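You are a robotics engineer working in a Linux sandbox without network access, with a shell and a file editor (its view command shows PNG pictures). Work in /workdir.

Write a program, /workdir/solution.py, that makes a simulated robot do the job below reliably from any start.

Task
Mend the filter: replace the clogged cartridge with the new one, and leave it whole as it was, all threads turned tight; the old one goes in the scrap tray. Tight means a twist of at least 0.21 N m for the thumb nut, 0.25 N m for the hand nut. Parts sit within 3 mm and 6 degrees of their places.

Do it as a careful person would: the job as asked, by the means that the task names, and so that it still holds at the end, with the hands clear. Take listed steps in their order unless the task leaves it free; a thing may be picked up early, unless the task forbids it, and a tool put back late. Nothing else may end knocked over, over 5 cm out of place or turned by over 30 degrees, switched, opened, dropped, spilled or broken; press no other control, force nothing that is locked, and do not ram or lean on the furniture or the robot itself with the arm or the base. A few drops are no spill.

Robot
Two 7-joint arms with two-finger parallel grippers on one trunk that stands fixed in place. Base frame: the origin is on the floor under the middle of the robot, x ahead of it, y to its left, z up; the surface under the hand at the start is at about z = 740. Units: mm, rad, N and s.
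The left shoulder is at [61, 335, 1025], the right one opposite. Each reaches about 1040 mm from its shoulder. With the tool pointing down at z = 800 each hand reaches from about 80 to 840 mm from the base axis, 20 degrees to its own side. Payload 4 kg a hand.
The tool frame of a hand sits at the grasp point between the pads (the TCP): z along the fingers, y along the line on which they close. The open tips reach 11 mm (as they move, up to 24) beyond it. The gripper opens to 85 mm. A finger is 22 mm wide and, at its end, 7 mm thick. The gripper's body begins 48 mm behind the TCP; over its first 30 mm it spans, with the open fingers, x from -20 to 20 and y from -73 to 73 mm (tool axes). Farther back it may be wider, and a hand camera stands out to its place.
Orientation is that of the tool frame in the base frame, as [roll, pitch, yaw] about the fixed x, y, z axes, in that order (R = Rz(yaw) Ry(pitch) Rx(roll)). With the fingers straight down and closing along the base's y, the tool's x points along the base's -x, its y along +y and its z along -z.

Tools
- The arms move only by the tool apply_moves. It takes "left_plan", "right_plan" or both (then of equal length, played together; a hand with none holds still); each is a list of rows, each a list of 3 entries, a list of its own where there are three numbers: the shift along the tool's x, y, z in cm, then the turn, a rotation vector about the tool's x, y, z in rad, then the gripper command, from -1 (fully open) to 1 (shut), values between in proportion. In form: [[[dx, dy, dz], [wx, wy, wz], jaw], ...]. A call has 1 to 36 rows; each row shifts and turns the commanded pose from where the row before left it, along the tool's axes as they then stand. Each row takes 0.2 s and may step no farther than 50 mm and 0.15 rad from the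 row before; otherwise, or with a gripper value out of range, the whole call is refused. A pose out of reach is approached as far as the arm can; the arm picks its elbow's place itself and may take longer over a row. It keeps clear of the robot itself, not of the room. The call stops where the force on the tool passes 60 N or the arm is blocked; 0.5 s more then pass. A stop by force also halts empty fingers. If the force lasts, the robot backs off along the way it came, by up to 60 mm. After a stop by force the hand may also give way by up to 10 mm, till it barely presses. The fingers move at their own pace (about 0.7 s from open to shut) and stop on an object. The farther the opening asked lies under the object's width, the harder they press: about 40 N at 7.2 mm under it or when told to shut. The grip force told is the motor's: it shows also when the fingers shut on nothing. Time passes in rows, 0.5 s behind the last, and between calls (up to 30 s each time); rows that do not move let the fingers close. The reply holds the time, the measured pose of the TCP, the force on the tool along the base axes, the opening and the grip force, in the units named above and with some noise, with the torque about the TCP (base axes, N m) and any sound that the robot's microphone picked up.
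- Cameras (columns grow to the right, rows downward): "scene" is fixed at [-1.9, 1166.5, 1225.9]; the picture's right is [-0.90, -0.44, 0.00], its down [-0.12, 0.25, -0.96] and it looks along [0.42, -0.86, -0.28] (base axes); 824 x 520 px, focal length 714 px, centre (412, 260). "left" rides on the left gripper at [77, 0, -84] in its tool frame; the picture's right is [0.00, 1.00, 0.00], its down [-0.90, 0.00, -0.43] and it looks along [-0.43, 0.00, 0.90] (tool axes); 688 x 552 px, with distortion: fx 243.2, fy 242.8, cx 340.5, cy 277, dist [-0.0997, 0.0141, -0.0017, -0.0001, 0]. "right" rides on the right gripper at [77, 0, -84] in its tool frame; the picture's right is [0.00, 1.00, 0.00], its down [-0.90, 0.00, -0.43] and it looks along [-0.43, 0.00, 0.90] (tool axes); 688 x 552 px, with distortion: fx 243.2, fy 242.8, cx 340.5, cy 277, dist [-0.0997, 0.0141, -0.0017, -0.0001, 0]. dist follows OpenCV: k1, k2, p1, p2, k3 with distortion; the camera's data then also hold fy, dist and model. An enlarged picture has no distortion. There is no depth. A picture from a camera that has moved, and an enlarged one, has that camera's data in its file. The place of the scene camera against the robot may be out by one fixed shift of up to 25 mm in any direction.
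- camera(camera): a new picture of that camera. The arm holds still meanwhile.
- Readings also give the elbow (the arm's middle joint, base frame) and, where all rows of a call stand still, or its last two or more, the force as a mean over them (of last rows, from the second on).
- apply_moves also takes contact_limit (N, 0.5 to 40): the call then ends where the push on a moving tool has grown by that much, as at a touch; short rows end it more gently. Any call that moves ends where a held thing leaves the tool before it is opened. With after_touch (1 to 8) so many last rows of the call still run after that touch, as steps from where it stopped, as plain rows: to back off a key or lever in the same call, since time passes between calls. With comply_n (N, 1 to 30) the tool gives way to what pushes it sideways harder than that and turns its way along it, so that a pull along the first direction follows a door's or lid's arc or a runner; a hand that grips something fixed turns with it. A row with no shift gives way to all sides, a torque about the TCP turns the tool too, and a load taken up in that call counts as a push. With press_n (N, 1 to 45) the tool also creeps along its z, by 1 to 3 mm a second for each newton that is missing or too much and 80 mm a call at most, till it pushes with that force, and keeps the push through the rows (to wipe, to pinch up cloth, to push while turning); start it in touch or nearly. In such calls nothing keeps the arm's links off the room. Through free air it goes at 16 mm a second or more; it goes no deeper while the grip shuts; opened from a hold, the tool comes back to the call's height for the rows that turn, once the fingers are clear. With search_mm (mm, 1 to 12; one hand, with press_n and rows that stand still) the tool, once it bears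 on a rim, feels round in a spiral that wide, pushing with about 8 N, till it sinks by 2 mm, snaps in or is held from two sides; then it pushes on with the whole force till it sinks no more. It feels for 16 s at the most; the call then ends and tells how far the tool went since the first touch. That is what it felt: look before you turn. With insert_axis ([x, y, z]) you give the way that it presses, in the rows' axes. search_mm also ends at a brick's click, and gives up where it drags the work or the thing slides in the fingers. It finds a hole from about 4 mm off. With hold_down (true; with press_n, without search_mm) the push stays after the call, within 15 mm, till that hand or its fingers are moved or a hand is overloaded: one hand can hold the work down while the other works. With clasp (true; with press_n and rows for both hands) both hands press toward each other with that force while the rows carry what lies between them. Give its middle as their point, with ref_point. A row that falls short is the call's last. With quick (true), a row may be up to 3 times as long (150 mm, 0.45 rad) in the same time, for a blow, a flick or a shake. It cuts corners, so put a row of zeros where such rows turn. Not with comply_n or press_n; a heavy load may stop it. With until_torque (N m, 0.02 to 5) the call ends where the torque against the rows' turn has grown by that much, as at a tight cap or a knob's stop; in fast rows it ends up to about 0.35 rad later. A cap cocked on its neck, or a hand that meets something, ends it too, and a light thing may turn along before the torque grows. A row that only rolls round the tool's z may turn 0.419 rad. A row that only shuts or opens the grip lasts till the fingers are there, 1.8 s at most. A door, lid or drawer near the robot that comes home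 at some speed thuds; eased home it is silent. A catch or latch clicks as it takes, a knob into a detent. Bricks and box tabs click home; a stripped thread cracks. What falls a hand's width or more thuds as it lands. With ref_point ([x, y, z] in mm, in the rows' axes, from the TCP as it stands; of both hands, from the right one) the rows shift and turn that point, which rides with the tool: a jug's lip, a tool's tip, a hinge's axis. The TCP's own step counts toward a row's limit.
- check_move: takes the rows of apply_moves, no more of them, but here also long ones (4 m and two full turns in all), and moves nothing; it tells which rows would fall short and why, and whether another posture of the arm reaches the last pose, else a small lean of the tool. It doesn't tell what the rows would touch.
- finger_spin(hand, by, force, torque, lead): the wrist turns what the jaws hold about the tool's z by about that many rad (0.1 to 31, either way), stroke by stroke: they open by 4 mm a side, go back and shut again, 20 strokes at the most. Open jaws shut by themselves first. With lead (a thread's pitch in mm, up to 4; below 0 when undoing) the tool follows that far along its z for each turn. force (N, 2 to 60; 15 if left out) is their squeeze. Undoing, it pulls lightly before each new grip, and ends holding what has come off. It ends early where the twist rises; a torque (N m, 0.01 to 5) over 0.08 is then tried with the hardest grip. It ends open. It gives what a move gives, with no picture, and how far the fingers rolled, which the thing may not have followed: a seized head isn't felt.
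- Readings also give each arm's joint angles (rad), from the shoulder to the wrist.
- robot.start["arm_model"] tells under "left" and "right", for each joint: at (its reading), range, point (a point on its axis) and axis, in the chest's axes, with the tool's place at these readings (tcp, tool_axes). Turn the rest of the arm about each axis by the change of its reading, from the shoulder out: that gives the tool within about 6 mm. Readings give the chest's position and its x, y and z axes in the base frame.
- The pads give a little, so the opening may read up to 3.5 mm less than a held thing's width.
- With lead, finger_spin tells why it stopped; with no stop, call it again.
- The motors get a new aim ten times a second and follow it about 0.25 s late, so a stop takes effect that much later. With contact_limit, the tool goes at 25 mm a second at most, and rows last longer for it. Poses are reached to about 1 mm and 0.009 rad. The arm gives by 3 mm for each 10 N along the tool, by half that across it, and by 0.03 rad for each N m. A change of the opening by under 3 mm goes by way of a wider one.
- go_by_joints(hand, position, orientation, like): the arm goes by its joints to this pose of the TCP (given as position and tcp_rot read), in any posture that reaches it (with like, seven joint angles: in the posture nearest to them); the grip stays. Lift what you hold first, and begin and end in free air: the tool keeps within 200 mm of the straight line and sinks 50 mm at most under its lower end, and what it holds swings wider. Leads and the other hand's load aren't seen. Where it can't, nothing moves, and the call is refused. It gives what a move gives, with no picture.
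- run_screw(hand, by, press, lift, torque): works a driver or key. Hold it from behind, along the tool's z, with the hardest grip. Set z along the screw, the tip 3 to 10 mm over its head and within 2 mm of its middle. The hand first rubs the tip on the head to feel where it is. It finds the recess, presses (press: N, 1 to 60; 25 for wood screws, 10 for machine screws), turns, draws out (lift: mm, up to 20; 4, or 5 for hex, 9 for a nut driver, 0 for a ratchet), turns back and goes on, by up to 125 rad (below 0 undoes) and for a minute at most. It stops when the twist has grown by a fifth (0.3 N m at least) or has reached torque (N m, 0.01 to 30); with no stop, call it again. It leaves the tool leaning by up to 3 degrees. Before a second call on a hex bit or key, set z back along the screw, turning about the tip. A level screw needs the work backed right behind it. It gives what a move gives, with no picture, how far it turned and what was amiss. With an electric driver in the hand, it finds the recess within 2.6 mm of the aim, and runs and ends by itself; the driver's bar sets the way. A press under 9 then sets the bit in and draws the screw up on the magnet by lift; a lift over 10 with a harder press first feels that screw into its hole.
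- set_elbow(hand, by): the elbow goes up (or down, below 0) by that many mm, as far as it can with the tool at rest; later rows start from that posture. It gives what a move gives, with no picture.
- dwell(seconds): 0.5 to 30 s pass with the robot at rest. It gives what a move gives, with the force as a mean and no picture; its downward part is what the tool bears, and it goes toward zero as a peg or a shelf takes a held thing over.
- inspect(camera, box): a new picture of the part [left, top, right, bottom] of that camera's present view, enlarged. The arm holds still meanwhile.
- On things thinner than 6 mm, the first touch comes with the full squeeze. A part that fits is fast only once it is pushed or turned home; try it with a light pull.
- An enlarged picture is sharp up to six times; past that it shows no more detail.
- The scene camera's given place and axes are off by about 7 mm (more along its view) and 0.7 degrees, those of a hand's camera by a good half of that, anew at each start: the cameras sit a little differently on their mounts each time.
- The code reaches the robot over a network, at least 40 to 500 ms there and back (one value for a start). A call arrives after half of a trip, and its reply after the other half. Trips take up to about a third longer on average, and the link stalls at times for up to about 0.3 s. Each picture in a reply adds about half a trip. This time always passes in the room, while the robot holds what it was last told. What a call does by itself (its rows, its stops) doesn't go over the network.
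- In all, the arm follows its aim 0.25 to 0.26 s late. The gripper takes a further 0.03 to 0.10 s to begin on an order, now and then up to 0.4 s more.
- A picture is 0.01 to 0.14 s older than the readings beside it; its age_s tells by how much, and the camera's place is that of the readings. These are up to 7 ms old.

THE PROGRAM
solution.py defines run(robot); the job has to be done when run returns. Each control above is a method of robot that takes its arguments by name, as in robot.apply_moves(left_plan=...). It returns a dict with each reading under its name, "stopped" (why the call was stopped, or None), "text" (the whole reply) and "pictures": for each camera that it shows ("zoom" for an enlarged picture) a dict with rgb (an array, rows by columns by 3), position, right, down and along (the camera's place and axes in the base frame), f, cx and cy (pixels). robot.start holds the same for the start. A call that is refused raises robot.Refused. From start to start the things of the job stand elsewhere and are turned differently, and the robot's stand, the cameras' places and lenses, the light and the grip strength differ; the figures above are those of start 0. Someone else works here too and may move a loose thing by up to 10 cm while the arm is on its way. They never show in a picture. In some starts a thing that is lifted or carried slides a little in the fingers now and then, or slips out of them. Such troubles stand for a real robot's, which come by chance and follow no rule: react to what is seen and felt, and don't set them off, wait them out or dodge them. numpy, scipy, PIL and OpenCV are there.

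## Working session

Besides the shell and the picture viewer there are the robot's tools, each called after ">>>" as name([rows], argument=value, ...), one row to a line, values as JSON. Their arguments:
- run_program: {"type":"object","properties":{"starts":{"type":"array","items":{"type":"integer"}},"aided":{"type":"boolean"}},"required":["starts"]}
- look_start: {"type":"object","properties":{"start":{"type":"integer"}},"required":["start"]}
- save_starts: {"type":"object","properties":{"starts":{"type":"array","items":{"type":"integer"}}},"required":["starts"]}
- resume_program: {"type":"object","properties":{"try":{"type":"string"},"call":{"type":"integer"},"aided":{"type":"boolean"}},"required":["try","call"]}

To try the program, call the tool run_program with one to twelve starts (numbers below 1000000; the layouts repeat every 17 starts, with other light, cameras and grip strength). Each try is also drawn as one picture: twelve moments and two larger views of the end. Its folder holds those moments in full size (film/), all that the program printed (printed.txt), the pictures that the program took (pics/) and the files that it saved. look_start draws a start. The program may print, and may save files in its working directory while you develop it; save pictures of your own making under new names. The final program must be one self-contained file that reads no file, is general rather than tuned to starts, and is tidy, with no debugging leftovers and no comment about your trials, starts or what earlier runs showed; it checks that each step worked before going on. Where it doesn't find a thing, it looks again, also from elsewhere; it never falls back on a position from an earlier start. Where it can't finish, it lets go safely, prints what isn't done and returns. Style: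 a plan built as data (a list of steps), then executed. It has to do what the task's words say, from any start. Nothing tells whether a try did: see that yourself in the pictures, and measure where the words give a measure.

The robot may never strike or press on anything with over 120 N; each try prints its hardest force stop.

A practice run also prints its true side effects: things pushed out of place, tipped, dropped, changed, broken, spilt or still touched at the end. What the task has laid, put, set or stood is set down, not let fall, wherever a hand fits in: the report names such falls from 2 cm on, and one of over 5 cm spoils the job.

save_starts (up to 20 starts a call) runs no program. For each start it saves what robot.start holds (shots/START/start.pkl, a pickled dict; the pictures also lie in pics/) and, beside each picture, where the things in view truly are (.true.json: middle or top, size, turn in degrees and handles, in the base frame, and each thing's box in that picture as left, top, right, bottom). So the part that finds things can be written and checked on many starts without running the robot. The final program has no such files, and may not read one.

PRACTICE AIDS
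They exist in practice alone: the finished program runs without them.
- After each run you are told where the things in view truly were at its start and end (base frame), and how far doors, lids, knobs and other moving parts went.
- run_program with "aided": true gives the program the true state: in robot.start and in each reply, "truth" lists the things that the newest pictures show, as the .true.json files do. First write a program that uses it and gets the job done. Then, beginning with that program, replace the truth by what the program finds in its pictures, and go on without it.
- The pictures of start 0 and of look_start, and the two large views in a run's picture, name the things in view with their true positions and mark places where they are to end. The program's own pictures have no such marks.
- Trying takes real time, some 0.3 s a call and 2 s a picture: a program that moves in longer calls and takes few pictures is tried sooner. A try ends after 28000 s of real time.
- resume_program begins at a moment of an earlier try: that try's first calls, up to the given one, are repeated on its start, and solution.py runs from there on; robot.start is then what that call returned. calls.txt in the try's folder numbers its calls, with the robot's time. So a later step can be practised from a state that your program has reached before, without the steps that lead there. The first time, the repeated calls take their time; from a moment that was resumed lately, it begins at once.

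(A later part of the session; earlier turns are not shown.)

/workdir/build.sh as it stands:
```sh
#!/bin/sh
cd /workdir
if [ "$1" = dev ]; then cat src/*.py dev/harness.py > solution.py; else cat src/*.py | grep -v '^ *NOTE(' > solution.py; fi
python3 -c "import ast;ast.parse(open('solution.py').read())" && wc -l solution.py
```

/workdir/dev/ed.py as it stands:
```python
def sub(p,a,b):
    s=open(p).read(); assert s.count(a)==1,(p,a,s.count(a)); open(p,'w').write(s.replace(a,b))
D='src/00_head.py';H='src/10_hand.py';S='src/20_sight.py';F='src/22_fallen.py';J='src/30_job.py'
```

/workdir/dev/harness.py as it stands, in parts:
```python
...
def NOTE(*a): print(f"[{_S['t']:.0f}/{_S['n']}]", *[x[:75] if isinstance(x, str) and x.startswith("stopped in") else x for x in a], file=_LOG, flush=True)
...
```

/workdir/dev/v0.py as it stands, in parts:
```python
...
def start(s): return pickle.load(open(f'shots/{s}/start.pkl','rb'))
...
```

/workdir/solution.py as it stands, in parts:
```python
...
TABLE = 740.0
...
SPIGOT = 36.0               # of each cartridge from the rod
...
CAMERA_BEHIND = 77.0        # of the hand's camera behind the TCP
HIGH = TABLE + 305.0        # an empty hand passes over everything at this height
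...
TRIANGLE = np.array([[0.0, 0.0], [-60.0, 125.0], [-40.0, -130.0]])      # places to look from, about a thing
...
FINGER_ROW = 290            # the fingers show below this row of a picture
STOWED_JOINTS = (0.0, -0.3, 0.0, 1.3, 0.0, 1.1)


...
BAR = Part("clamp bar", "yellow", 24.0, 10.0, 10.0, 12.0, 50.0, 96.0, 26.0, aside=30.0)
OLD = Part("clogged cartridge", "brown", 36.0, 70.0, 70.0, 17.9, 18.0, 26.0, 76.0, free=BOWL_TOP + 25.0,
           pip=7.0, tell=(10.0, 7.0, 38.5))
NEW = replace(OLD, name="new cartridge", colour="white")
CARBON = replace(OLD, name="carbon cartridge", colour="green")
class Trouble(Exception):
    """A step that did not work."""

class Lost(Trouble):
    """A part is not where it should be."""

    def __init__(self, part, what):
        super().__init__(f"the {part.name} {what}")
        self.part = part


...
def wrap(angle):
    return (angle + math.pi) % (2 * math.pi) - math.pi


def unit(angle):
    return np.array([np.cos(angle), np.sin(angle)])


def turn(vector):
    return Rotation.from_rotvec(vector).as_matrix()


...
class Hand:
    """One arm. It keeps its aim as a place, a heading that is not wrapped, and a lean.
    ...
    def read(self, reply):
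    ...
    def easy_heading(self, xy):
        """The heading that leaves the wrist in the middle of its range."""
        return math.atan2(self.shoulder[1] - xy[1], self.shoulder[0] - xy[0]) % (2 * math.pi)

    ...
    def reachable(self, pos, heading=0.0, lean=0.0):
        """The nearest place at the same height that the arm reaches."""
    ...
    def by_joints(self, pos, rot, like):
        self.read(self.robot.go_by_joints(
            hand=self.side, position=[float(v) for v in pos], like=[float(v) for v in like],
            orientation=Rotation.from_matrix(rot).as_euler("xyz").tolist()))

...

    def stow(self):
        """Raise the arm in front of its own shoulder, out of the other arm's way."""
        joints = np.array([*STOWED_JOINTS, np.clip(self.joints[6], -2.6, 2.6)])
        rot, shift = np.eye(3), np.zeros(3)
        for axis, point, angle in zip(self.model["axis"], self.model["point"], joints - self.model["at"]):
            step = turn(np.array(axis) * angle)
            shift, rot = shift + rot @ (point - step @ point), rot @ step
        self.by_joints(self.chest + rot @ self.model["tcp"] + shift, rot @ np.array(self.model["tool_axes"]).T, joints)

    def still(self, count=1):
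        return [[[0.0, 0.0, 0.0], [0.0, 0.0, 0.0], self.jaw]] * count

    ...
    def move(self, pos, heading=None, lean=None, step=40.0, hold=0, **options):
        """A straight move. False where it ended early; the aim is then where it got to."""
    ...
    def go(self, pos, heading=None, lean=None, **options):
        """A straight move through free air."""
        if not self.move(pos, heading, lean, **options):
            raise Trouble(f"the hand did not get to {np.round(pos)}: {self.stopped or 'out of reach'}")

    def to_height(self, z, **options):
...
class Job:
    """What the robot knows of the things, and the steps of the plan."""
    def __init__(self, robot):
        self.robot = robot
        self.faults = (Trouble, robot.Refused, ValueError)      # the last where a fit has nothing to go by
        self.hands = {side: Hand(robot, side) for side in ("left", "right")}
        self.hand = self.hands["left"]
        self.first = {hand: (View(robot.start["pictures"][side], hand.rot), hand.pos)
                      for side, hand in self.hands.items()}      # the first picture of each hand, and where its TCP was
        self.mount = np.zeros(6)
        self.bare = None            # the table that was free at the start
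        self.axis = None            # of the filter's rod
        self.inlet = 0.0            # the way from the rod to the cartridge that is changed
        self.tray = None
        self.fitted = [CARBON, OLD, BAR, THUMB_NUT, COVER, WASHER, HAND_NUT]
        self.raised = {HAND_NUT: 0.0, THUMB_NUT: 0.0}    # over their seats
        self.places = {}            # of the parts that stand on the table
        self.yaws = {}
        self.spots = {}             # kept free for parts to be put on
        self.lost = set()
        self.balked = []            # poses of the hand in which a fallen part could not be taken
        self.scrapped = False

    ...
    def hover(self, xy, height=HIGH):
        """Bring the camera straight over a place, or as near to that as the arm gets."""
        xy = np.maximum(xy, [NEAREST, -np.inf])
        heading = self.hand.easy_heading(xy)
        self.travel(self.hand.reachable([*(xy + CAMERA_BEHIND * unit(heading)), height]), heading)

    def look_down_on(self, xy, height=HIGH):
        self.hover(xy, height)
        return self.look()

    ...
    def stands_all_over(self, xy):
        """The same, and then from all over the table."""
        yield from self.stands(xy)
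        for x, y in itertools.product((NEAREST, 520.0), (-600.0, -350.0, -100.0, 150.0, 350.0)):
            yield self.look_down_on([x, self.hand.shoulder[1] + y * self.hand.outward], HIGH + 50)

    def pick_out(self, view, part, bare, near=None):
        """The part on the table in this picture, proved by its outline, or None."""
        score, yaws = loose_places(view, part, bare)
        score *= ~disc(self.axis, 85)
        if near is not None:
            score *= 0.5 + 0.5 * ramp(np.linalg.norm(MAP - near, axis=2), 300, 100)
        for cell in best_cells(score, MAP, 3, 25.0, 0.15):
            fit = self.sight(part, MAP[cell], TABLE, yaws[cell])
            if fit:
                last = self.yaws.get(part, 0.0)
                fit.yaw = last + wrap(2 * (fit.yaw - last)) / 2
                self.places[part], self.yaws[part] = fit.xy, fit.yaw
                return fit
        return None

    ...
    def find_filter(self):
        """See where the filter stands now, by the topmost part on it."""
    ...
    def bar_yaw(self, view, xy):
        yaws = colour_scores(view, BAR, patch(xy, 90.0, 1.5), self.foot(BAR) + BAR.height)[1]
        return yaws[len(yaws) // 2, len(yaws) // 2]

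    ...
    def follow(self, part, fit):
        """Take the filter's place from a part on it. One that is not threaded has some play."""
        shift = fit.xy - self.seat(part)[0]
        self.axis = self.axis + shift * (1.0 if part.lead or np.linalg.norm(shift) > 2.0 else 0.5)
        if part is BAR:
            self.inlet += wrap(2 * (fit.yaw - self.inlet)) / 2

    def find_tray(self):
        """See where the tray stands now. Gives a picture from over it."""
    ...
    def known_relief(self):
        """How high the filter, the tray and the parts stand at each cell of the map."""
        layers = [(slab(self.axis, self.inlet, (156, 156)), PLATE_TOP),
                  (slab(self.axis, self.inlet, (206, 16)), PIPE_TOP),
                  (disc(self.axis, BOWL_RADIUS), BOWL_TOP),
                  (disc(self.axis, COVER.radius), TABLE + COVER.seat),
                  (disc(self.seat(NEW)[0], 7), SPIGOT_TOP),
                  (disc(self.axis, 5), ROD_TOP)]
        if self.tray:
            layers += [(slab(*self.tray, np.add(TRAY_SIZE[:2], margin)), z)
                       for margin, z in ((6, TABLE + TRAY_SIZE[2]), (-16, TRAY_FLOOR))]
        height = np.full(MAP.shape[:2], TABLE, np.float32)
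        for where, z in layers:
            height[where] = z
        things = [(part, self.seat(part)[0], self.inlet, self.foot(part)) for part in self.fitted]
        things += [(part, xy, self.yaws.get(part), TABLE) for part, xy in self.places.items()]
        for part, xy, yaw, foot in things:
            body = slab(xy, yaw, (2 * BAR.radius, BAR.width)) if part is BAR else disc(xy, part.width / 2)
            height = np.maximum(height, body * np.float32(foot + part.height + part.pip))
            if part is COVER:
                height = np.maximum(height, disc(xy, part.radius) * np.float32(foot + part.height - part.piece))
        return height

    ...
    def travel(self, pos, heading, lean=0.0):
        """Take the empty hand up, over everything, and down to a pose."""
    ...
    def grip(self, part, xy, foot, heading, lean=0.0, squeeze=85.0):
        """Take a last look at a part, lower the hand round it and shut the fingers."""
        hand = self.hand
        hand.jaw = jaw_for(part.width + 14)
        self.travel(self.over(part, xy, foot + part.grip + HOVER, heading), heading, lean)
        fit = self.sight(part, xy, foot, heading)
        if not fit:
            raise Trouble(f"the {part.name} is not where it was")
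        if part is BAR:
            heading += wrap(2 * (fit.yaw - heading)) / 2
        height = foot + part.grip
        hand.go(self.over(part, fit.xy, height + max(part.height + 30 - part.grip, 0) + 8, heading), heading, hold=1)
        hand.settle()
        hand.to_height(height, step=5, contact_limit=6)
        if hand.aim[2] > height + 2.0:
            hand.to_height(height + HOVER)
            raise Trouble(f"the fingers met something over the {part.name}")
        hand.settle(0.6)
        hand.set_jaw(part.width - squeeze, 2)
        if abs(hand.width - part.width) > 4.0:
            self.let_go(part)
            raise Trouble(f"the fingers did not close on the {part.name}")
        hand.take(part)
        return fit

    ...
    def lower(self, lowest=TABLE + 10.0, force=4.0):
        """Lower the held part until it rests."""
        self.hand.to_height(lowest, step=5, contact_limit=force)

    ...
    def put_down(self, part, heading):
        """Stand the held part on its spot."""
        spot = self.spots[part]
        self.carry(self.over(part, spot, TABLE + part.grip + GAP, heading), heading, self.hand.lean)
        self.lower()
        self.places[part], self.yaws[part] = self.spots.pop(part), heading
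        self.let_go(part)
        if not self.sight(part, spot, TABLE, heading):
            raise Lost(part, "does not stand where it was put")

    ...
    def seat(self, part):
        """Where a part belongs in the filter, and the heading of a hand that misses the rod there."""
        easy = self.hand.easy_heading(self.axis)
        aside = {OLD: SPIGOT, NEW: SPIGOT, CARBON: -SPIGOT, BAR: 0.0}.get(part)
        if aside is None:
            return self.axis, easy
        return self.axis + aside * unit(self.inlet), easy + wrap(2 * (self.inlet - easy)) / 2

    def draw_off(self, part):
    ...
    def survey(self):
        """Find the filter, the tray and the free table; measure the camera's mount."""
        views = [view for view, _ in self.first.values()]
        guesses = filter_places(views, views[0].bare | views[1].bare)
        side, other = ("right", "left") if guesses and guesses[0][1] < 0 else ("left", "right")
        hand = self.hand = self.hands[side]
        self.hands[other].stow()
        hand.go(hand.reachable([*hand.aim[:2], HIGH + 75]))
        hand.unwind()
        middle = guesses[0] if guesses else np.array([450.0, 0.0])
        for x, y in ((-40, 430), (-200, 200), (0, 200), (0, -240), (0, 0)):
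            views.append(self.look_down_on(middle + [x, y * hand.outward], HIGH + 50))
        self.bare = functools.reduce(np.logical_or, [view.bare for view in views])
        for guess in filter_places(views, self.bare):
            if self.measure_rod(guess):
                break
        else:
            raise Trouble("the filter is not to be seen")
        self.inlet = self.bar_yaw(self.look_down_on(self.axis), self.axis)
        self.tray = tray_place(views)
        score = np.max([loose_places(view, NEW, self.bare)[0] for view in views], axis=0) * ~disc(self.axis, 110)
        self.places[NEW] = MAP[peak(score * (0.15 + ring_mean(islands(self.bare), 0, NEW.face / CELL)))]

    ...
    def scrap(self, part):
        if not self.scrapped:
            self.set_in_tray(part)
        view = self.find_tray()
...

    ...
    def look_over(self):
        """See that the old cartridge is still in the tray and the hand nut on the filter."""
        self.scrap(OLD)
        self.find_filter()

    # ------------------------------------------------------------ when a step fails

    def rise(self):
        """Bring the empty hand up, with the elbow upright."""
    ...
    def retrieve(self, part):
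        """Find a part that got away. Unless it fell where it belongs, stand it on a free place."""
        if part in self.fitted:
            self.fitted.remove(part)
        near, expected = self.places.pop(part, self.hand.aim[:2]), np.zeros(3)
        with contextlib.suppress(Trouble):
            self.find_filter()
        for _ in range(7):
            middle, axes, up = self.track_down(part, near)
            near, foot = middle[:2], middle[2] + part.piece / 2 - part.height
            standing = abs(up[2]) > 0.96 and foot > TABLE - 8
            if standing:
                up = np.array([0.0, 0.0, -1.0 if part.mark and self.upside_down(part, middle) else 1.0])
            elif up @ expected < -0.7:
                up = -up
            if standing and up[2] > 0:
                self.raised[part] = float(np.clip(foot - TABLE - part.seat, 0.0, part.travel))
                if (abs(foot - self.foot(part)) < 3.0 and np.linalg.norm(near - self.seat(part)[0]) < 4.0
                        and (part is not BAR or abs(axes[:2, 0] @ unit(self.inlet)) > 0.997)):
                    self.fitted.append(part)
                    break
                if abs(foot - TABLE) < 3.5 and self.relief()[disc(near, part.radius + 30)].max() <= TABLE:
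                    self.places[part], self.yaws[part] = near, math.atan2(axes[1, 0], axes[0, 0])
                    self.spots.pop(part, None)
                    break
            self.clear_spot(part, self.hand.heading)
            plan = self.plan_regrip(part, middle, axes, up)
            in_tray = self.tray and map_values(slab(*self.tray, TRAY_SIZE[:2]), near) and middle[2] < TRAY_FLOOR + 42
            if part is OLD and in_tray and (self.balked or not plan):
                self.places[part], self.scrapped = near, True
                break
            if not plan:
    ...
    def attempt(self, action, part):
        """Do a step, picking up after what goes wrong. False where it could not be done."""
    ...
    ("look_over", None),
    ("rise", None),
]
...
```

View /tmp/m.png

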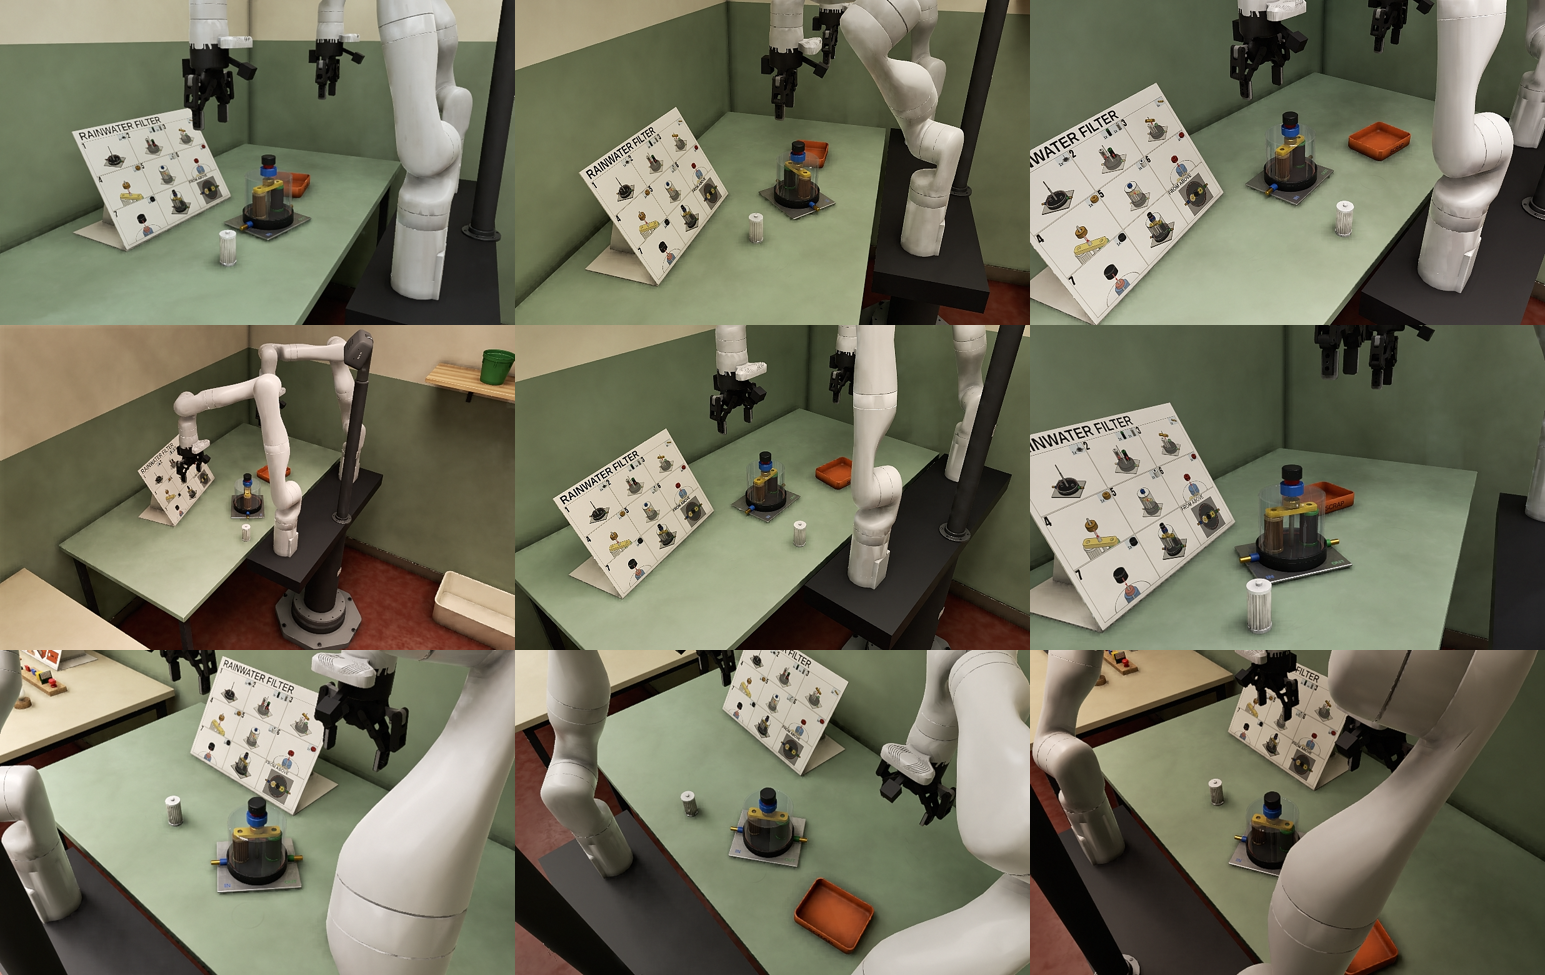

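```bash
cd /workdir && grep -n "slipped" runs/01[3679]_*/log.txt runs/02[01]_*/log.txt | cut -c1-140; for r in $(grep -l "thumb nut slipped" runs/021_*/log.txt); do d=$(dirname $r); n=$(grep -m1 "thumb nut slipped" $r | sed 's/.*\/\([0-9]*\)\].*/\1/'); echo "== $d $n"; grep -B9 "/$n\]" $d/fine.txt | cut -c1-170; done
```

```text
runs/013_start15/log.txt:38:[268/138] TROUBLE the hand nut slipped out of the fingers
runs/013_start2/log.txt:81:[703/351] TROUBLE the new cartridge slipped out of the fingers
runs/013_start7/log.txt:41:[329/159] TROUBLE the hand nut slipped out of the fingers
runs/013_start7/log.txt:55:[369/184] TROUBLE the sealing washer slipped out of the fingers
runs/017_start2/log.txt:131:[1020/459] TROUBLE the filter cover slipped out of the fingers
runs/017_start2/log.txt:143:[1102/520] TROUBLE the filter cover slipped out of the fingers
runs/017_start4/log.txt:42:[272/120] TROUBLE the sealing washer slipped out of the fingers
runs/017_start4/log.txt:51:[317/162] TROUBLE the sealing washer slipped out of the fingers
runs/017_start4/log.txt:102:[689/374] TROUBLE the new cartridge slipped out of the fingers
runs/020_start44/log.txt:44:[322/136] TROUBLE the sealing washer slipped out of the fingers
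runs/020_start44/log.txt:82:[675/298] TROUBLE the clamp bar slipped out of the fingers
runs/020_start44/log.txt:118:[845/402] TROUBLE the clogged cartridge slipped out of the fingers
runs/020_start44/log.txt:180:[1157/599] TROUBLE the thumb nut slipped out of the fingers
runs/020_start44/log.txt:252:[1664/844] TROUBLE the sealing washer slipped out of the fingers
runs/020_start45/log.txt:87:[602/297] TROUBLE the clogged cartridge slipped out of the fingers
runs/020_start45/log.txt:129:[780/427] TROUBLE the new cartridge slipped out of the fingers
runs/020_start45/log.txt:161:[898/520] TROUBLE the clamp bar slipped out of the fingers
runs/020_start45/log.txt:235:[1332/767] TROUBLE the sealing washer slipped out of the fingers
runs/020_start45/log.txt:270:[1511/902] TROUBLE the hand nut slipped out of the fingers
runs/020_start46/log.txt:88:[596/306] TROUBLE the clogged cartridge slipped out of the fingers
runs/020_start46/log.txt:155:[898/521] TROUBLE the new cartridge slipped out of the fingers
runs/020_start46/log.txt:379:[1912/1134] TROUBLE the sealing washer slipped out of the fingers
runs/020_start47/log.txt:46:[298/131] TROUBLE the sealing washer slipped out of the fingers
runs/020_start47/log.txt:94:[603/314] TROUBLE the filter cover slipped out of the fingers
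runs/020_start47/log.txt:177:[1160/621] TROUBLE the thumb nut slipped out of the fingers
runs/020_start47/log.txt:258:[1734/949] TROUBLE the sealing washer slipped out of the fingers
runs/020_start48/log.txt:69:[489/221] TROUBLE the thumb nut slipped out of the fingers
runs/020_start48/log.txt:98:[629/320] TROUBLE the clamp bar slipped out of the fingers
runs/020_start48/log.txt:156:[864/517] TROUBLE the clamp bar slipped out of the fingers
runs/020_start48/log.txt:221:[1174/739] TROUBLE the thumb nut slipped out of the fingers
runs/020_start49/log.txt:51:[317/159] TROUBLE the filter cover slipped out of the fingers
runs/020_start49/log.txt:146:[890/490] TROUBLE the clogged cartridge slipped out of the fingers
runs/020_start49/log.txt:201:[1120/657] TROUBLE the clamp bar slipped out of the fingers
runs/020_start49/log.txt:296:[1552/977] TROUBLE the thumb nut slipped out of the fingers
runs/020_start49/log.txt:374:[2033/1243] TROUBLE the filter cover slipped out of the fingers
runs/020_start50/log.txt:54:[315/167] TROUBLE the filter cover slipped out of the fingers
runs/020_start50/log.txt:140:[838/458] TROUBLE the clogged cartridge slipped out of the fingers
runs/020_start50/log.txt:353:[1855/1090] TROUBLE the sealing washer slipped out of the fingers
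runs/020_start51/log.txt:46:[310/135] TROUBLE the sealing washer slipped out of the fingers
runs/020_start51/log.txt:78:[617/272] TROUBLE the thumb nut slipped out of the fingers
runs/020_start51/log.txt:108:[802/386] TROUBLE the clamp bar slipped out of the fingers
runs/020_start51/log.txt:165:[1085/569] TROUBLE the clamp bar slipped out of the fingers
runs/020_start51/log.txt:232:[1523/784] TROUBLE the sealing washer slipped out of the fingers
runs/020_start52/log.txt:38:[264/102] TROUBLE the hand nut slipped out of the fingers
runs/020_start52/log.txt:60:[407/190] TROUBLE the filter cover slipped out of the fingers
runs/020_start52/log.txt:130:[924/454] TROUBLE the clogged cartridge slipped out of the fingers
runs/020_start52/log.txt:178:[1233/631] TROUBLE the new cartridge slipped out of the fingers
runs/020_start52/log.txt:241:[1567/823] TROUBLE the clamp bar slipped out of the fingers
runs/020_start53/log.txt:136:[800/448] TROUBLE the clamp bar slipped out of the fingers
runs/020_start54/log.txt:51:[335/164] TROUBLE the filter cover slipped out of the fingers
runs/020_start54/log.txt:113:[735/391] TROUBLE the clogged cartridge slipped out of the fingers
runs/020_start54/log.txt:187:[1094/619] TROUBLE the clamp bar slipped out of the fingers
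runs/020_start54/log.txt:387:[2015/1194] TROUBLE the hand nut slipped out of the fingers
runs/021_start56/log.txt:71:[564/246] TROUBLE the thumb nut slipped out of the fingers
runs/021_start57/log.txt:124:[800/436] TROUBLE the thumb nut slipped out of the fingers
runs/021_start59/log.txt:69:[548/227] TROUBLE the thumb nut slipped out of the fingers
runs/021_start64/log.txt:77:[675/278] TROUBLE the clamp bar slipped out of the fingers
runs/021_start66/log.txt:68:[496/228] TROUBLE the thumb nut slipped out of the fingers
== runs/021_start56 246
[496.2/226] thumb nut [586.5, 99.8, 878.5] foot 112 30.2 22.2 [0.0, -0.6, 5.2] 
[516.0/231] thumb nut [586.7, 99.6, 879.5] foot 114 30.8 31.1 [-1.3, -2.4, 1.5] 
[535.0/235] thumb nut [586.6, 100.2, 879.5] foot 114 30.0 22.8 [0.2, -3.0, 2.2] 
[554.5/240] thumb nut [587.3, 99.8, 881.4] foot 115 31.1 30.9 [-2.3, -1.5, 3.3] 
[556.1/241] thumb nut [587.2, 100.1, 883.2] foot 117 31.1 30.3 [-0.2, 0.2, -1.0] 
[557.7/242] thumb nut [587.9, 100.7, 885.2] foot 119 31.1 30.3 [-0.6, -0.4, -0.2] 
[558.7/243] thumb nut [587.9, 100.7, 885.6] foot 120 31.1 39.5 [-0.6, 0.1, -1.2] 
[560.1/244] thumb nut [587.7, 101.2, 898.9] foot 133 31.1 39.7 [-0.7, 0.2, -0.4] 
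[561.5/245] thumb nut [586.2, 99.8, 958.5] foot 192 31.1 39.0 [0.4, 0.4, -1.7] 
[564.2/246] thumb nut [509.1, 176.8, 955.4] foot 189 0.0 32.1 [-1.1, 0.4, -0.2] stopped in row 3 (left hand): the held thing left the tool; 
== runs/021_start57 436
[756.0/407] clamp bar [397.5, 296.0, 870.3] foot 104 23.9 35.8 [0.1, -0.1, -0.1] 
[757.1/408] clamp bar [396.3, 295.7, 912.7] foot 147 23.9 35.9 [1.0, -0.1, -1.4] 
[758.2/409] clamp bar [403.4, 251.6, 911.9] foot 146 23.9 36.1 [-0.1, 0.6, -0.1] 
[759.2/410] clamp bar [402.6, 251.9, 959.2] foot 193 23.9 36.1 [0.1, -0.6, -0.4] 
[760.7/411] clamp bar [425.4, 103.5, 959.2] foot 193 23.9 36.1 [-0.5, 0.0, -0.5] 
[761.7/412] clamp bar [424.9, 103.8, 959.5] foot 194 23.9 35.5 [-0.5, 0.1, -0.1] 
[763.2/414] clamp bar [424.3, 105.8, 959.3] foot 193 23.9 35.8 [0.5, -0.7, -0.4] 
[768.3/415] clamp bar [423.6, 107.0, 861.2] foot 95 23.9 36.2 [-0.1, -0.9, 1.0] stopped in row 22 (left hand): the force on the tool changed
[797.4/435] thumb nut [430.4, 586.9, 787.2] foot 21 30.0 35.9 [-0.1, -0.6, -0.7] 
[799.7/436] thumb nut [421.9, 390.9, 786.3] foot 20 0.3 27.0 [-0.5, -0.2, -0.3] stopped in row 5 (left hand): the held thing left the tool; 
== runs/021_start59 227
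[461.3/204] thumb nut [522.0, 124.5, 876.5] foot 110 30.3 22.8 [0.0, -0.4, 2.7] 
[481.0/209] thumb nut [521.9, 125.1, 878.3] foot 112 30.7 23.0 [1.1, -2.3, 2.9] 
[499.3/213] thumb nut [522.0, 124.7, 878.4] foot 112 30.0 22.7 [0.8, -1.5, 3.6] 
[520.0/218] thumb nut [522.0, 125.0, 879.7] foot 114 30.8 23.4 [-1.1, 0.2, 2.6] 
[539.1/222] thumb nut [522.2, 125.0, 879.5] foot 114 29.9 23.1 [0.7, -0.9, 2.1] 
[540.8/223] thumb nut [522.4, 125.4, 881.4] foot 115 29.9 22.1 [-1.6, -2.1, -0.1] 
[542.4/224] thumb nut [523.5, 125.7, 884.7] foot 119 29.9 22.8 [-0.2, 0.4, -1.1] 
[543.9/225] thumb nut [523.4, 125.8, 884.4] foot 118 29.9 37.9 [-0.1, -0.5, -0.7] 
[545.4/226] thumb nut [523.2, 125.6, 896.6] foot 131 29.9 37.9 [-0.6, -0.2, -1.6] 
[547.5/227] thumb nut [522.5, 125.9, 956.6] foot 191 0.0 30.2 [0.0, 0.4, 0.1] stopped in row 3 (left hand): the held thing left the tool; 
== runs/021_start66 228
[398.9/201] thumb nut [411.2, 28.3, 875.8] foot 110 29.9 26.4 [-2.0, -3.5, 4.2] 
[418.1/206] thumb nut [411.3, 27.4, 877.1] foot 111 30.7 34.1 [-1.5, -2.1, 2.0] 
[435.5/210] thumb nut [411.2, 27.6, 875.8] foot 110 30.2 21.3 [-2.6, 0.6, 0.5] 
[454.2/215] thumb nut [411.2, 28.8, 879.6] foot 114 30.8 34.7 [-3.9, -0.5, 4.1] 
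[473.0/220] thumb nut [411.2, 28.4, 880.4] foot 114 30.1 26.4 [-4.1, 3.3, 5.0] 
[491.4/224] thumb nut [411.6, 27.0, 879.8] foot 114 30.9 34.8 [-3.0, -0.8, 2.3] 
[492.8/225] thumb nut [411.7, 27.2, 881.0] foot 115 30.9 34.2 [0.4, 0.1, -0.5] 
[494.2/226] thumb nut [411.7, 27.4, 884.0] foot 118 30.9 34.7 [1.0, 0.2, -0.5] 
[495.0/227] thumb nut [411.7, 27.4, 884.0] foot 118 30.9 34.7 [1.1, 0.8, -0.3] 
[496.2/228] thumb nut [412.1, 26.8, 896.7] foot 131 20.5 0.1 [-0.6, 0.1, -0.6] 
```

```bash
cd /workdir && cp -r src /tmp/src_u1 && cat > /tmp/e.py <<'E'
exec(open('dev/ed.py').read())
sub(D,'''STOWED_JOINTS = (0.0, -0.3, 0.0, 1.3, 0.0, 1.1)
''','''STOWED = ((0.0, -0.3, 0.0, 1.3, 0.0, 1.1), (0.0, 0.25, 0.0, 0.55, 0.0, 0.5))    # the idle arm's joints, best first
''')
sub(D,'''class Lost(Trouble):''','''class OutOfReach(Trouble):
    """The arm fell short of a pose without touching anything."""


class Lost(Trouble):''')
sub(H,'''def unit(angle):''','''def aligned(yaw, near):
    """Of the two ways along a line, the one that is nearer to another way."""
    return near + wrap(2 * (yaw - near)) / 2


def unit(angle):''')
s=open(H).read()
a=s.index('    def stow(self):');b=s.index('    def still(self')
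s=s[:a]+'''    def posed(self, joints):
        """Where the joints and the TCP would be at these angles, and the tool's axes."""
        rot, shift, points = np.eye(3), self.chest, []
        for axis, point, angle in zip(self.model["axis"], self.model["point"], joints - self.model["at"]):
            points.append(shift + rot @ point)
            step = turn(np.array(axis) * angle)
            shift, rot = shift + rot @ (point - step @ point), rot @ step
        return np.array([*points, shift + rot @ self.model["tcp"]]), rot @ np.array(self.model["tool_axes"]).T

    def stow(self):
        """Raise the arm in front of its own shoulder, out of the other arm's way and clear of the scene camera."""
        camera = self.robot.start["pictures"]["scene"]["position"]

        def clearance(joints):
            points = self.posed(joints)[0]
            return min(np.linalg.norm(np.linspace(points[:-1], points[1:]) - camera, axis=2).min(), 200.0)

        joints = max((np.array([*posture, np.clip(self.joints[6], -2.6, 2.6)]) for posture in STOWED), key=clearance)
        points, rot = self.posed(joints)
        self.by_joints(points[-1], rot, joints)

'''+s[b:]
open(H,'w').write(s)
sub(H,'''        if not self.move(pos, heading, lean, **options):
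            raise Trouble(f"the hand did not get to {np.round(pos)}: {self.stopped or 'out of reach'}")
''','''        if self.move(pos, heading, lean, **options):
            return
        if self.stopped:
            raise Trouble(f"the hand did not get to {np.round(pos)}: {self.stopped}")
        raise OutOfReach(f"the hand does not reach {np.round(pos)}")
''')
sub(J,'''        self.travel(self.hand.reachable([*(xy + CAMERA_BEHIND * unit(heading)), height]), heading)
''','''        with contextlib.suppress(OutOfReach):
            self.travel(self.hand.reachable([*(xy + CAMERA_BEHIND * unit(heading)), height]), heading)
''')
sub(J,'''                last = self.yaws.get(part, 0.0)
                fit.yaw = last + wrap(2 * (fit.yaw - last)) / 2
''','''                fit.yaw = aligned(fit.yaw, self.yaws[part])
''')
sub(J,'''            self.inlet += wrap(2 * (fit.yaw - self.inlet)) / 2
''','''            self.inlet = aligned(fit.yaw, self.inlet)
''')
sub(J,'''            heading += wrap(2 * (fit.yaw - heading)) / 2
''','''            heading = self.yaws[part] = aligned(fit.yaw, heading)
''')
sub(J,'''        easy = self.hand.easy_heading(self.axis)
        aside = {OLD: SPIGOT, NEW: SPIGOT, CARBON: -SPIGOT, BAR: 0.0}.get(part)
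        if aside is None:
            return self.axis, easy
        return self.axis + aside * unit(self.inlet), easy + wrap(2 * (self.inlet - easy)) / 2
''','''        aside = {OLD: SPIGOT, NEW: SPIGOT, CARBON: -SPIGOT, BAR: 0.0}.get(part)
        if aside is None:
            return self.axis, self.hand.easy_heading(self.axis)
        return self.axis + aside * unit(self.inlet), aligned(self.inlet, self.facing)
''')
sub(J,'''        self.inlet = self.bar_yaw(self.look_down_on(self.axis), self.axis)
''','''        self.inlet = self.bar_yaw(self.look_down_on(self.axis), self.axis)
        self.facing = aligned(self.inlet, hand.easy_heading(self.axis))
''')
sub(J,'''        self.tray = None
''','''        self.facing = 0.0           # the heading of the hand along the bar in the filter
        self.tray = None            # its middle and yaw
''')
sub(J,'''        self.yaws = {}
''','''        self.yaws = dict.fromkeys([NEW, *self.fitted], 0.0)
''')
sub(J,'self.yaws.get(part), TABLE','self.yaws[part], TABLE')
sub(J,'''            near, foot = middle[:2], middle[2] + part.piece / 2 - part.height
''','''            near, foot = middle[:2], middle[2] + part.piece / 2 - part.height
            self.yaws[part] = aligned(math.atan2(axes[1, 0], axes[0, 0]), self.yaws[part])
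''')
sub(J,'''                    self.places[part], self.yaws[part] = near, math.atan2(axes[1, 0], axes[0, 0])
''','''                    self.places[part] = near
''')
sub(J,'''        self.lower()
        NOTE("   set down", hand.pos - end[0])
''','''        self.yaws[part] += end[1] - grip[1]
        self.lower()
        NOTE("   set down", hand.pos - end[0])
''')
sub(J,'''        self.scrap(OLD)
        self.find_filter()
''','''        self.scrap(OLD)
        self.find_filter()

    def stand_back(self):
        self.hover(self.axis + [-60.0, 260.0 * self.hand.outward])
''')
sub(J,'("rise", None),','("stand_back", None),')
E
python3 /tmp/e.py && ./build.sh && python3 dev/lint.py && awk 'length>120{print FNR": "$0}' solution.py; grep -n "wrap(2" solution.py
cat > dev/x_stow.py <<'E'

_go = Hand.go
def _go2(s, pos, *a, **k):
    try: _go(s, pos, *a, **k)
    except Trouble as t: NOTE("SHORT", t, s.pos); raise
Hand.go = _go2
def _run(robot):
    job = Job(robot)
    job.attempt("survey", None); job.attempt("lay_out", None)
    r = job.hands["right"]; NOTE("stowed", r.pos, r.joints)
    job.find_tray(); NOTE("tray", job.tray)
    for v in job.stands_all_over(job.tray[0]): NOTE("stand", v.place, job.hand.joints, job.hand.force)
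    for xy in job.axis + 2.2 * np.vstack([TRIANGLE, -TRIANGLE]): job.hover(xy, HIGH + 50); NOTE("tri", job.hand.pos)
    job.attempt("stand_back", None)
E
cat src/*.py dev/harness.py dev/x_stow.py > solution.py
```

```text
1656 solution.py
unused top ['run']
unread attrs set()
101:    return near + wrap(2 * (yaw - near)) / 2
```

>>> run_program(starts=[111,103,108,115,12,109], aided=true)

```text
start 111: the program ran to its end; ended at 215 s after 113 calls; force stops 0; side effects: none; picture: runs/024_start111/film.png
truly, at the start (base frame, mm): filter head middle [424.0, 110.0, 827.0], turned -41.0 degrees; new cartridge middle [390.0, 361.0, 778.0], turned -46.0 degrees; carbon cartridge middle [451.0, 86.0, 804.0], turned -41.0 degrees; clamp bar middle [424.0, 110.0, 841.0], turned -41.0 degrees; filter cover middle [424.0, 110.0, 829.0], turned -41.0 degrees; sealing washer middle [424.0, 110.0, 898.0], turned -41.0 degrees; thumb nut middle [424.0, 110.0, 854.0], turned -41.0 degrees; hand nut middle [424.0, 110.0, 913.0], turned -41.0 degrees; clogged cartridge middle [397.0, 134.0, 804.0], turned -41.0 degrees; scrap top [438.0, -191.0, 744.0], turned -87.0 degrees; scrap tray middle [438.0, -191.0, 757.0], turned -87.0 degrees; filter leaflet middle [711.0, 372.0, 873.0], turned -91.0 degrees
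truly, at the end (base frame, mm): filter head middle [424.0, 110.0, 827.0], turned -41.0 degrees; new cartridge middle [390.0, 361.0, 778.0], turned -46.0 degrees; carbon cartridge middle [451.0, 86.0, 804.0], turned -41.0 degrees; clamp bar middle [424.0, 110.0, 841.0], turned -41.0 degrees; filter cover middle [424.0, 110.0, 829.0], turned -41.0 degrees; sealing washer middle [424.0, 110.0, 898.0], turned -41.0 degrees; thumb nut middle [424.0, 110.0, 854.0], turned -41.0 degrees; hand nut middle [424.0, 110.0, 913.0], turned -41.0 degrees; clogged cartridge middle [397.0, 134.0, 804.0], turned -41.0 degrees; scrap top [438.0, -191.0, 744.0], turned -87.0 degrees

start 103: the program ran to its end; ended at 161 s after 113 calls; force stops 0; side effects: none; picture: runs/024_start103/film.png
truly, at the start (base frame, mm): filter head middle [411.0, 195.0, 827.0], turned -40.0 degrees; new cartridge middle [466.0, 420.0, 778.0], turned 25.0 degrees; carbon cartridge middle [439.0, 172.0, 804.0], turned -40.0 degrees; clamp bar middle [411.0, 195.0, 841.0], turned -40.0 degrees; filter cover middle [411.0, 195.0, 829.0], turned -40.0 degrees; sealing washer middle [411.0, 195.0, 898.0], turned -40.0 degrees; thumb nut middle [411.0, 195.0, 854.0], turned -40.0 degrees; hand nut middle [411.0, 195.0, 913.0], turned -40.0 degrees; clogged cartridge middle [384.0, 218.0, 804.0], turned -40.0 degrees; scrap top [431.0, -91.0, 744.0], turned -88.0 degrees; scrap tray middle [431.0, -91.0, 757.0], turned -88.0 degrees; filter leaflet middle [714.0, 438.0, 873.0], turned -91.0 degrees
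truly, at the end (base frame, mm): filter head middle [411.0, 195.0, 827.0], turned -40.0 degrees; new cartridge middle [466.0, 420.0, 778.0], turned 25.0 degrees; carbon cartridge middle [439.0, 172.0, 804.0], turned -40.0 degrees; clamp bar middle [411.0, 195.0, 841.0], turned -40.0 degrees; filter cover middle [411.0, 195.0, 829.0], turned -40.0 degrees; sealing washer middle [411.0, 195.0, 898.0], turned -40.0 degrees; thumb nut middle [411.0, 195.0, 854.0], turned -40.0 degrees; hand nut middle [411.0, 195.0, 913.0], turned -40.0 degrees; clogged cartridge middle [384.0, 218.0, 804.0], turned -40.0 degrees; scrap top [431.0, -91.0, 744.0], turned -88.0 degrees

start 108: the program ran to its end; ended at 181 s after 113 calls; force stops 0; side effects: none; picture: runs/024_start108/film.png
truly, at the start (base frame, mm): filter head middle [406.0, 129.0, 827.0], turned -52.0 degrees; new cartridge middle [298.0, 337.0, 778.0], turned -105.0 degrees; carbon cartridge middle [428.0, 101.0, 804.0], turned -52.0 degrees; clamp bar middle [406.0, 129.0, 841.0], turned -52.0 degrees; filter cover middle [406.0, 129.0, 829.0], turned -52.0 degrees; sealing washer middle [406.0, 129.0, 898.0], turned -52.0 degrees; thumb nut middle [406.0, 129.0, 854.0], turned -52.0 degrees; hand nut middle [406.0, 129.0, 913.0], turned -52.0 degrees; clogged cartridge middle [383.0, 157.0, 804.0], turned -52.0 degrees; scrap top [374.0, -139.0, 744.0], turned -75.0 degrees; scrap tray middle [374.0, -139.0, 757.0], turned -75.0 degrees; filter leaflet middle [728.0, 445.0, 873.0], turned -92.0 degrees
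truly, at the end (base frame, mm): filter head middle [406.0, 129.0, 827.0], turned -52.0 degrees; new cartridge middle [298.0, 337.0, 778.0], turned -105.0 degrees; carbon cartridge middle [428.0, 101.0, 804.0], turned -52.0 degrees; clamp bar middle [406.0, 129.0, 841.0], turned -52.0 degrees; filter cover middle [406.0, 129.0, 829.0], turned -52.0 degrees; thumb nut middle [406.0, 129.0, 854.0], turned -52.0 degrees; hand nut middle [406.0, 129.0, 913.0], turned -52.0 degrees; clogged cartridge middle [383.0, 157.0, 804.0], turned -52.0 degrees; scrap top [374.0, -139.0, 744.0], turned -75.0 degrees

start 115: the program ran to its end; ended at 162 s after 113 calls; force stops 0; side effects: none; picture: runs/024_start115/film.png
truly, at the start (base frame, mm): filter head middle [498.0, 30.0, 827.0], turned -64.0 degrees; new cartridge middle [464.0, 272.0, 778.0], turned 20.0 degrees; carbon cartridge middle [514.0, -2.0, 804.0], turned -64.0 degrees; clamp bar middle [498.0, 30.0, 841.0], turned -64.0 degrees; filter cover middle [498.0, 30.0, 829.0], turned -64.0 degrees; sealing washer middle [498.0, 30.0, 898.0], turned -64.0 degrees; thumb nut middle [498.0, 30.0, 854.0], turned -64.0 degrees; hand nut middle [498.0, 30.0, 913.0], turned -64.0 degrees; clogged cartridge middle [482.0, 62.0, 804.0], turned -64.0 degrees; scrap top [510.0, -230.0, 744.0], turned -108.0 degrees; scrap tray middle [510.0, -230.0, 757.0], turned -108.0 degrees; filter leaflet middle [820.0, 294.0, 873.0], turned -97.0 degrees
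truly, at the end (base frame, mm): filter head middle [498.0, 30.0, 827.0], turned -64.0 degrees; new cartridge middle [464.0, 272.0, 778.0], turned 20.0 degrees; carbon cartridge middle [514.0, -2.0, 804.0], turned -64.0 degrees; clamp bar middle [498.0, 30.0, 841.0], turned -64.0 degrees; filter cover middle [498.0, 30.0, 829.0], turned -64.0 degrees; sealing washer middle [498.0, 30.0, 898.0], turned -64.0 degrees; thumb nut middle [498.0, 30.0, 854.0], turned -64.0 degrees; hand nut middle [498.0, 30.0, 913.0], turned -64.0 degrees; clogged cartridge middle [482.0, 62.0, 804.0], turned -64.0 degrees

start 12: the program ran to its end; ended at 198 s after 113 calls; force stops 0; side effects: none; picture: runs/024_start12/film.png
truly, at the start (base frame, mm): filter head middle [382.0, 59.0, 827.0], turned -57.0 degrees; new cartridge middle [377.0, 304.0, 778.0], turned -35.0 degrees; carbon cartridge middle [402.0, 29.0, 804.0], turned -57.0 degrees; clamp bar middle [382.0, 59.0, 841.0], turned -57.0 degrees; filter cover middle [382.0, 59.0, 829.0], turned -57.0 degrees; sealing washer middle [382.0, 59.0, 898.0], turned -57.0 degrees; thumb nut middle [382.0, 59.0, 854.0], turned -57.0 degrees; hand nut middle [382.0, 59.0, 913.0], turned -57.0 degrees; clogged cartridge middle [363.0, 90.0, 804.0], turned -57.0 degrees; scrap top [353.0, -244.0, 744.0], turned -108.0 degrees; filter leaflet middle [706.0, 376.0, 873.0], turned -88.0 degrees; scrap tray middle [353.0, -244.0, 757.0], turned -108.0 degrees
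truly, at the end (base frame, mm): filter head middle [382.0, 59.0, 827.0], turned -57.0 degrees; new cartridge middle [377.0, 304.0, 778.0], turned -35.0 degrees; carbon cartridge middle [402.0, 29.0, 804.0], turned -57.0 degrees; clamp bar middle [382.0, 59.0, 841.0], turned -57.0 degrees; filter cover middle [382.0, 59.0, 829.0], turned -57.0 degrees; sealing washer middle [382.0, 59.0, 898.0], turned -57.0 degrees; thumb nut middle [382.0, 59.0, 854.0], turned -57.0 degrees; hand nut middle [382.0, 59.0, 913.0], turned -57.0 degrees; clogged cartridge middle [363.0, 90.0, 804.0], turned -57.0 degrees; scrap top [353.0, -244.0, 744.0], turned -108.0 degrees

start 109: the program ran to its end; ended at 175 s after 113 calls; force stops 0; side effects: none; picture: runs/024_start109/film.png
truly, at the start (base frame, mm): filter head middle [489.0, 239.0, 827.0], turned -87.0 degrees; new cartridge middle [275.0, 337.0, 778.0], turned -170.0 degrees; carbon cartridge middle [490.0, 203.0, 804.0], turned -87.0 degrees; clamp bar middle [489.0, 239.0, 841.0], turned -87.0 degrees; filter cover middle [489.0, 239.0, 829.0], turned -87.0 degrees; sealing washer middle [489.0, 239.0, 898.0], turned -87.0 degrees; thumb nut middle [489.0, 239.0, 854.0], turned -87.0 degrees; hand nut middle [489.0, 239.0, 913.0], turned -87.0 degrees; clogged cartridge middle [487.0, 275.0, 804.0], turned -87.0 degrees; scrap top [385.0, -52.0, 744.0], turned -100.0 degrees; scrap tray middle [385.0, -52.0, 757.0], turned -100.0 degrees; filter leaflet middle [627.0, 614.0, 873.0], turned -77.0 degrees
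truly, at the end (base frame, mm): filter head middle [489.0, 239.0, 827.0], turned -87.0 degrees; new cartridge middle [275.0, 337.0, 778.0], turned -170.0 degrees; carbon cartridge middle [490.0, 203.0, 804.0], turned -87.0 degrees; clamp bar middle [489.0, 239.0, 841.0], turned -87.0 degrees; filter cover middle [489.0, 239.0, 829.0], turned -87.0 degrees; sealing washer middle [489.0, 239.0, 898.0], turned -87.0 degrees; thumb nut middle [489.0, 239.0, 854.0], turned -87.0 degrees; hand nut middle [489.0, 239.0, 913.0], turned -87.0 degrees; clogged cartridge middle [487.0, 275.0, 804.0], turned -87.0 degrees; scrap top [385.0, -52.0, 744.0], turned -100.0 degrees; filter leaflet middle [627.0, 614.0, 873.0], turned -77.0 degrees
```

```bash
cd /workdir && grep -h -E "SHORT|TROUBLE|stowed|stopped|Error|tray \(|low elbow" runs/024_*/log.txt | cut -c1-200; grep -E "stand|tri" runs/024_start12/log.txt | cut -c1-170
```

```text
[64/43] stowed [ 687.9 -329.4 1734.1] [ 0.01  0.25  0.03  0.54 -0.04  0.52  2.35]
[68/46] tray (array([431.87, -92.5 ]), 1.6078164422489514)
[69/43] stowed [ 687.2 -328.8 1734.8] [-0.05  0.26 -0.1   0.54  0.07  0.51  2.45]
[76/46] tray (array([ 375.65, -139.87]), 1.8370483701338471)
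[68/43] stowed [ 466.9 -328.8 1440.9] [ 0.04 -0.3   0.02  1.3   0.02  1.1   2.33]
[73/46] tray (array([386.91, -52.48]), 1.3854484375667064)
[82/43] stowed [ 688.  -329.  1734.4] [-0.01  0.26 -0.03  0.54  0.02  0.51  2.48]
[90/46] tray (array([ 439.56, -193.06]), 1.6295521435748233)
[65/43] stowed [ 688.3 -328.9 1734.4] [-0.02  0.26 -0.04  0.54  0.04  0.51  2.49]
[72/46] tray (array([ 511.35, -229.95]), 1.2490457207486465)
[78/43] stowed [ 688.4 -328.5 1734.8] [-0.02  0.26 -0.05  0.54  0.05  0.5   2.48]
[84/46] tray (array([ 354.79, -246.01]), 1.2649174950552462)
[0/0]    T new cartridge [377.0, 304.0, 778.0] yaw -35.0 tilt 0
[0/0]    T carbon cartridge [402.0, 29.0, 804.0] yaw -57.0 tilt 0
[0/0]    T clogged cartridge [363.0, 90.0, 804.0] yaw -57.0 tilt 0
[78/43]    see new cartridge [376.8 304. ] moved [-1.2  1. ] err [-0.2  0. ] swell 0.04 share 1.00
[87/48] stand [ 358.03 -247.02 1129.32] [ 0.95  0.67 -0.34  0.93  0.21  1.57 -0.12] [0.14 0.09 0.12]
[92/52] stand [ 357.04 -118.9  1179.01] [ 0.77  0.37 -0.34  1.26  0.12  1.53 -0.1 ] [0.12 0.11 0.12]
[96/55] stand [ 326.01 -302.3  1178.91] [ 1.1   0.82 -0.33  0.47  0.25  1.87 -0.08] [ 0.11 -0.23  0.01]
[99/58] stand [ 273.99 -250.16 1178.  ] [ 1.05  0.59 -0.37  0.93  0.2   1.66 -0.12] [0.15 0.16 0.06]
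[104/61] stand [ 456.84 -227.28 1178.71] [ 0.89  0.81 -0.27  0.49  0.2   1.85 -0.06] [ 0.06  0.05 -0.02]
[108/64] stand [ 358.75   51.43 1177.91] [ 0.51  0.04 -0.25  1.66  0.01  1.44 -0.  ] [-0.08  0.01 -0.1 ]
[113/67] stand [ 278.4  -318.13 1178.33] [ 1.15  0.82 -0.39  0.5   0.3   1.85 -0.1 ] [ 0.12  0.19 -0.09]
[117/70] stand [ 272.04 -269.   1177.22] [ 1.06  0.64 -0.42  0.84  0.25  1.7  -0.14] [ 0.06  0.17 -0.06]
[121/73] stand [ 272.49  -15.37 1179.73] [ 0.65  0.04 -0.38  1.66  0.01  1.44 -0.  ] [ 0.23  0.28 -0.07]
[126/76] stand [ 274.2   233.65 1178.6 ] [ 0.38 -0.39 -0.02  1.99 -0.01  1.55  0.05] [ 0.01 -0.11 -0.24]
[130/79] stand [ 272.05  489.27 1177.43] [ 0.   -0.37  0.39  1.97  0.14  1.52 -0.26] [-0.21  0.14  0.03]
[136/82] stand [ 270.97  689.89 1177.73] [-0.2   0.05  0.9   1.67 -0.04  1.44  0.08] [-0.12 -0.06  0.17]
[143/85] stand [ 481.2  -214.47 1180.6 ] [ 0.87  0.83 -0.18  0.43  0.14  1.89 -0.04] [ 0.27 -0.06 -0.05]
[148/88] stand [ 524.19  -16.14 1178.4 ] [ 0.55  0.46 -0.15  1.11  0.07  1.58 -0.04] [-0.23  0.18  0.15]
[153/91] stand [ 524.98  237.92 1177.72] [ 0.2   0.19  0.01  1.49 -0.    1.46  0.02] [ 0.18 -0.1  -0.17]
[157/94] stand [ 523.37  488.03 1178.21] [-0.13  0.23  0.26  1.45 -0.06  1.48  0.07] [-0.28  0.14 -0.19]
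[161/97] stand [ 521.83  689.06 1178.01] [-0.45  0.47  0.39  1.1  -0.17  1.59  0.15] [ 0.09  0.04 -0.16]
[167/99] tri [ 323.7  109.7 1093.8]
[171/101] tri [ 191.9  334.8 1095.3]
[176/103] tri [ 263.5 -155.7 1093.1]
[180/105] tri [ 323.7  110.5 1093.1]
[185/107] tri [ 446.2 -133.2 1095.8]
[191/109] tri [ 394.3  342.8 1096.5]
[191/109] STEP stand_back None
```

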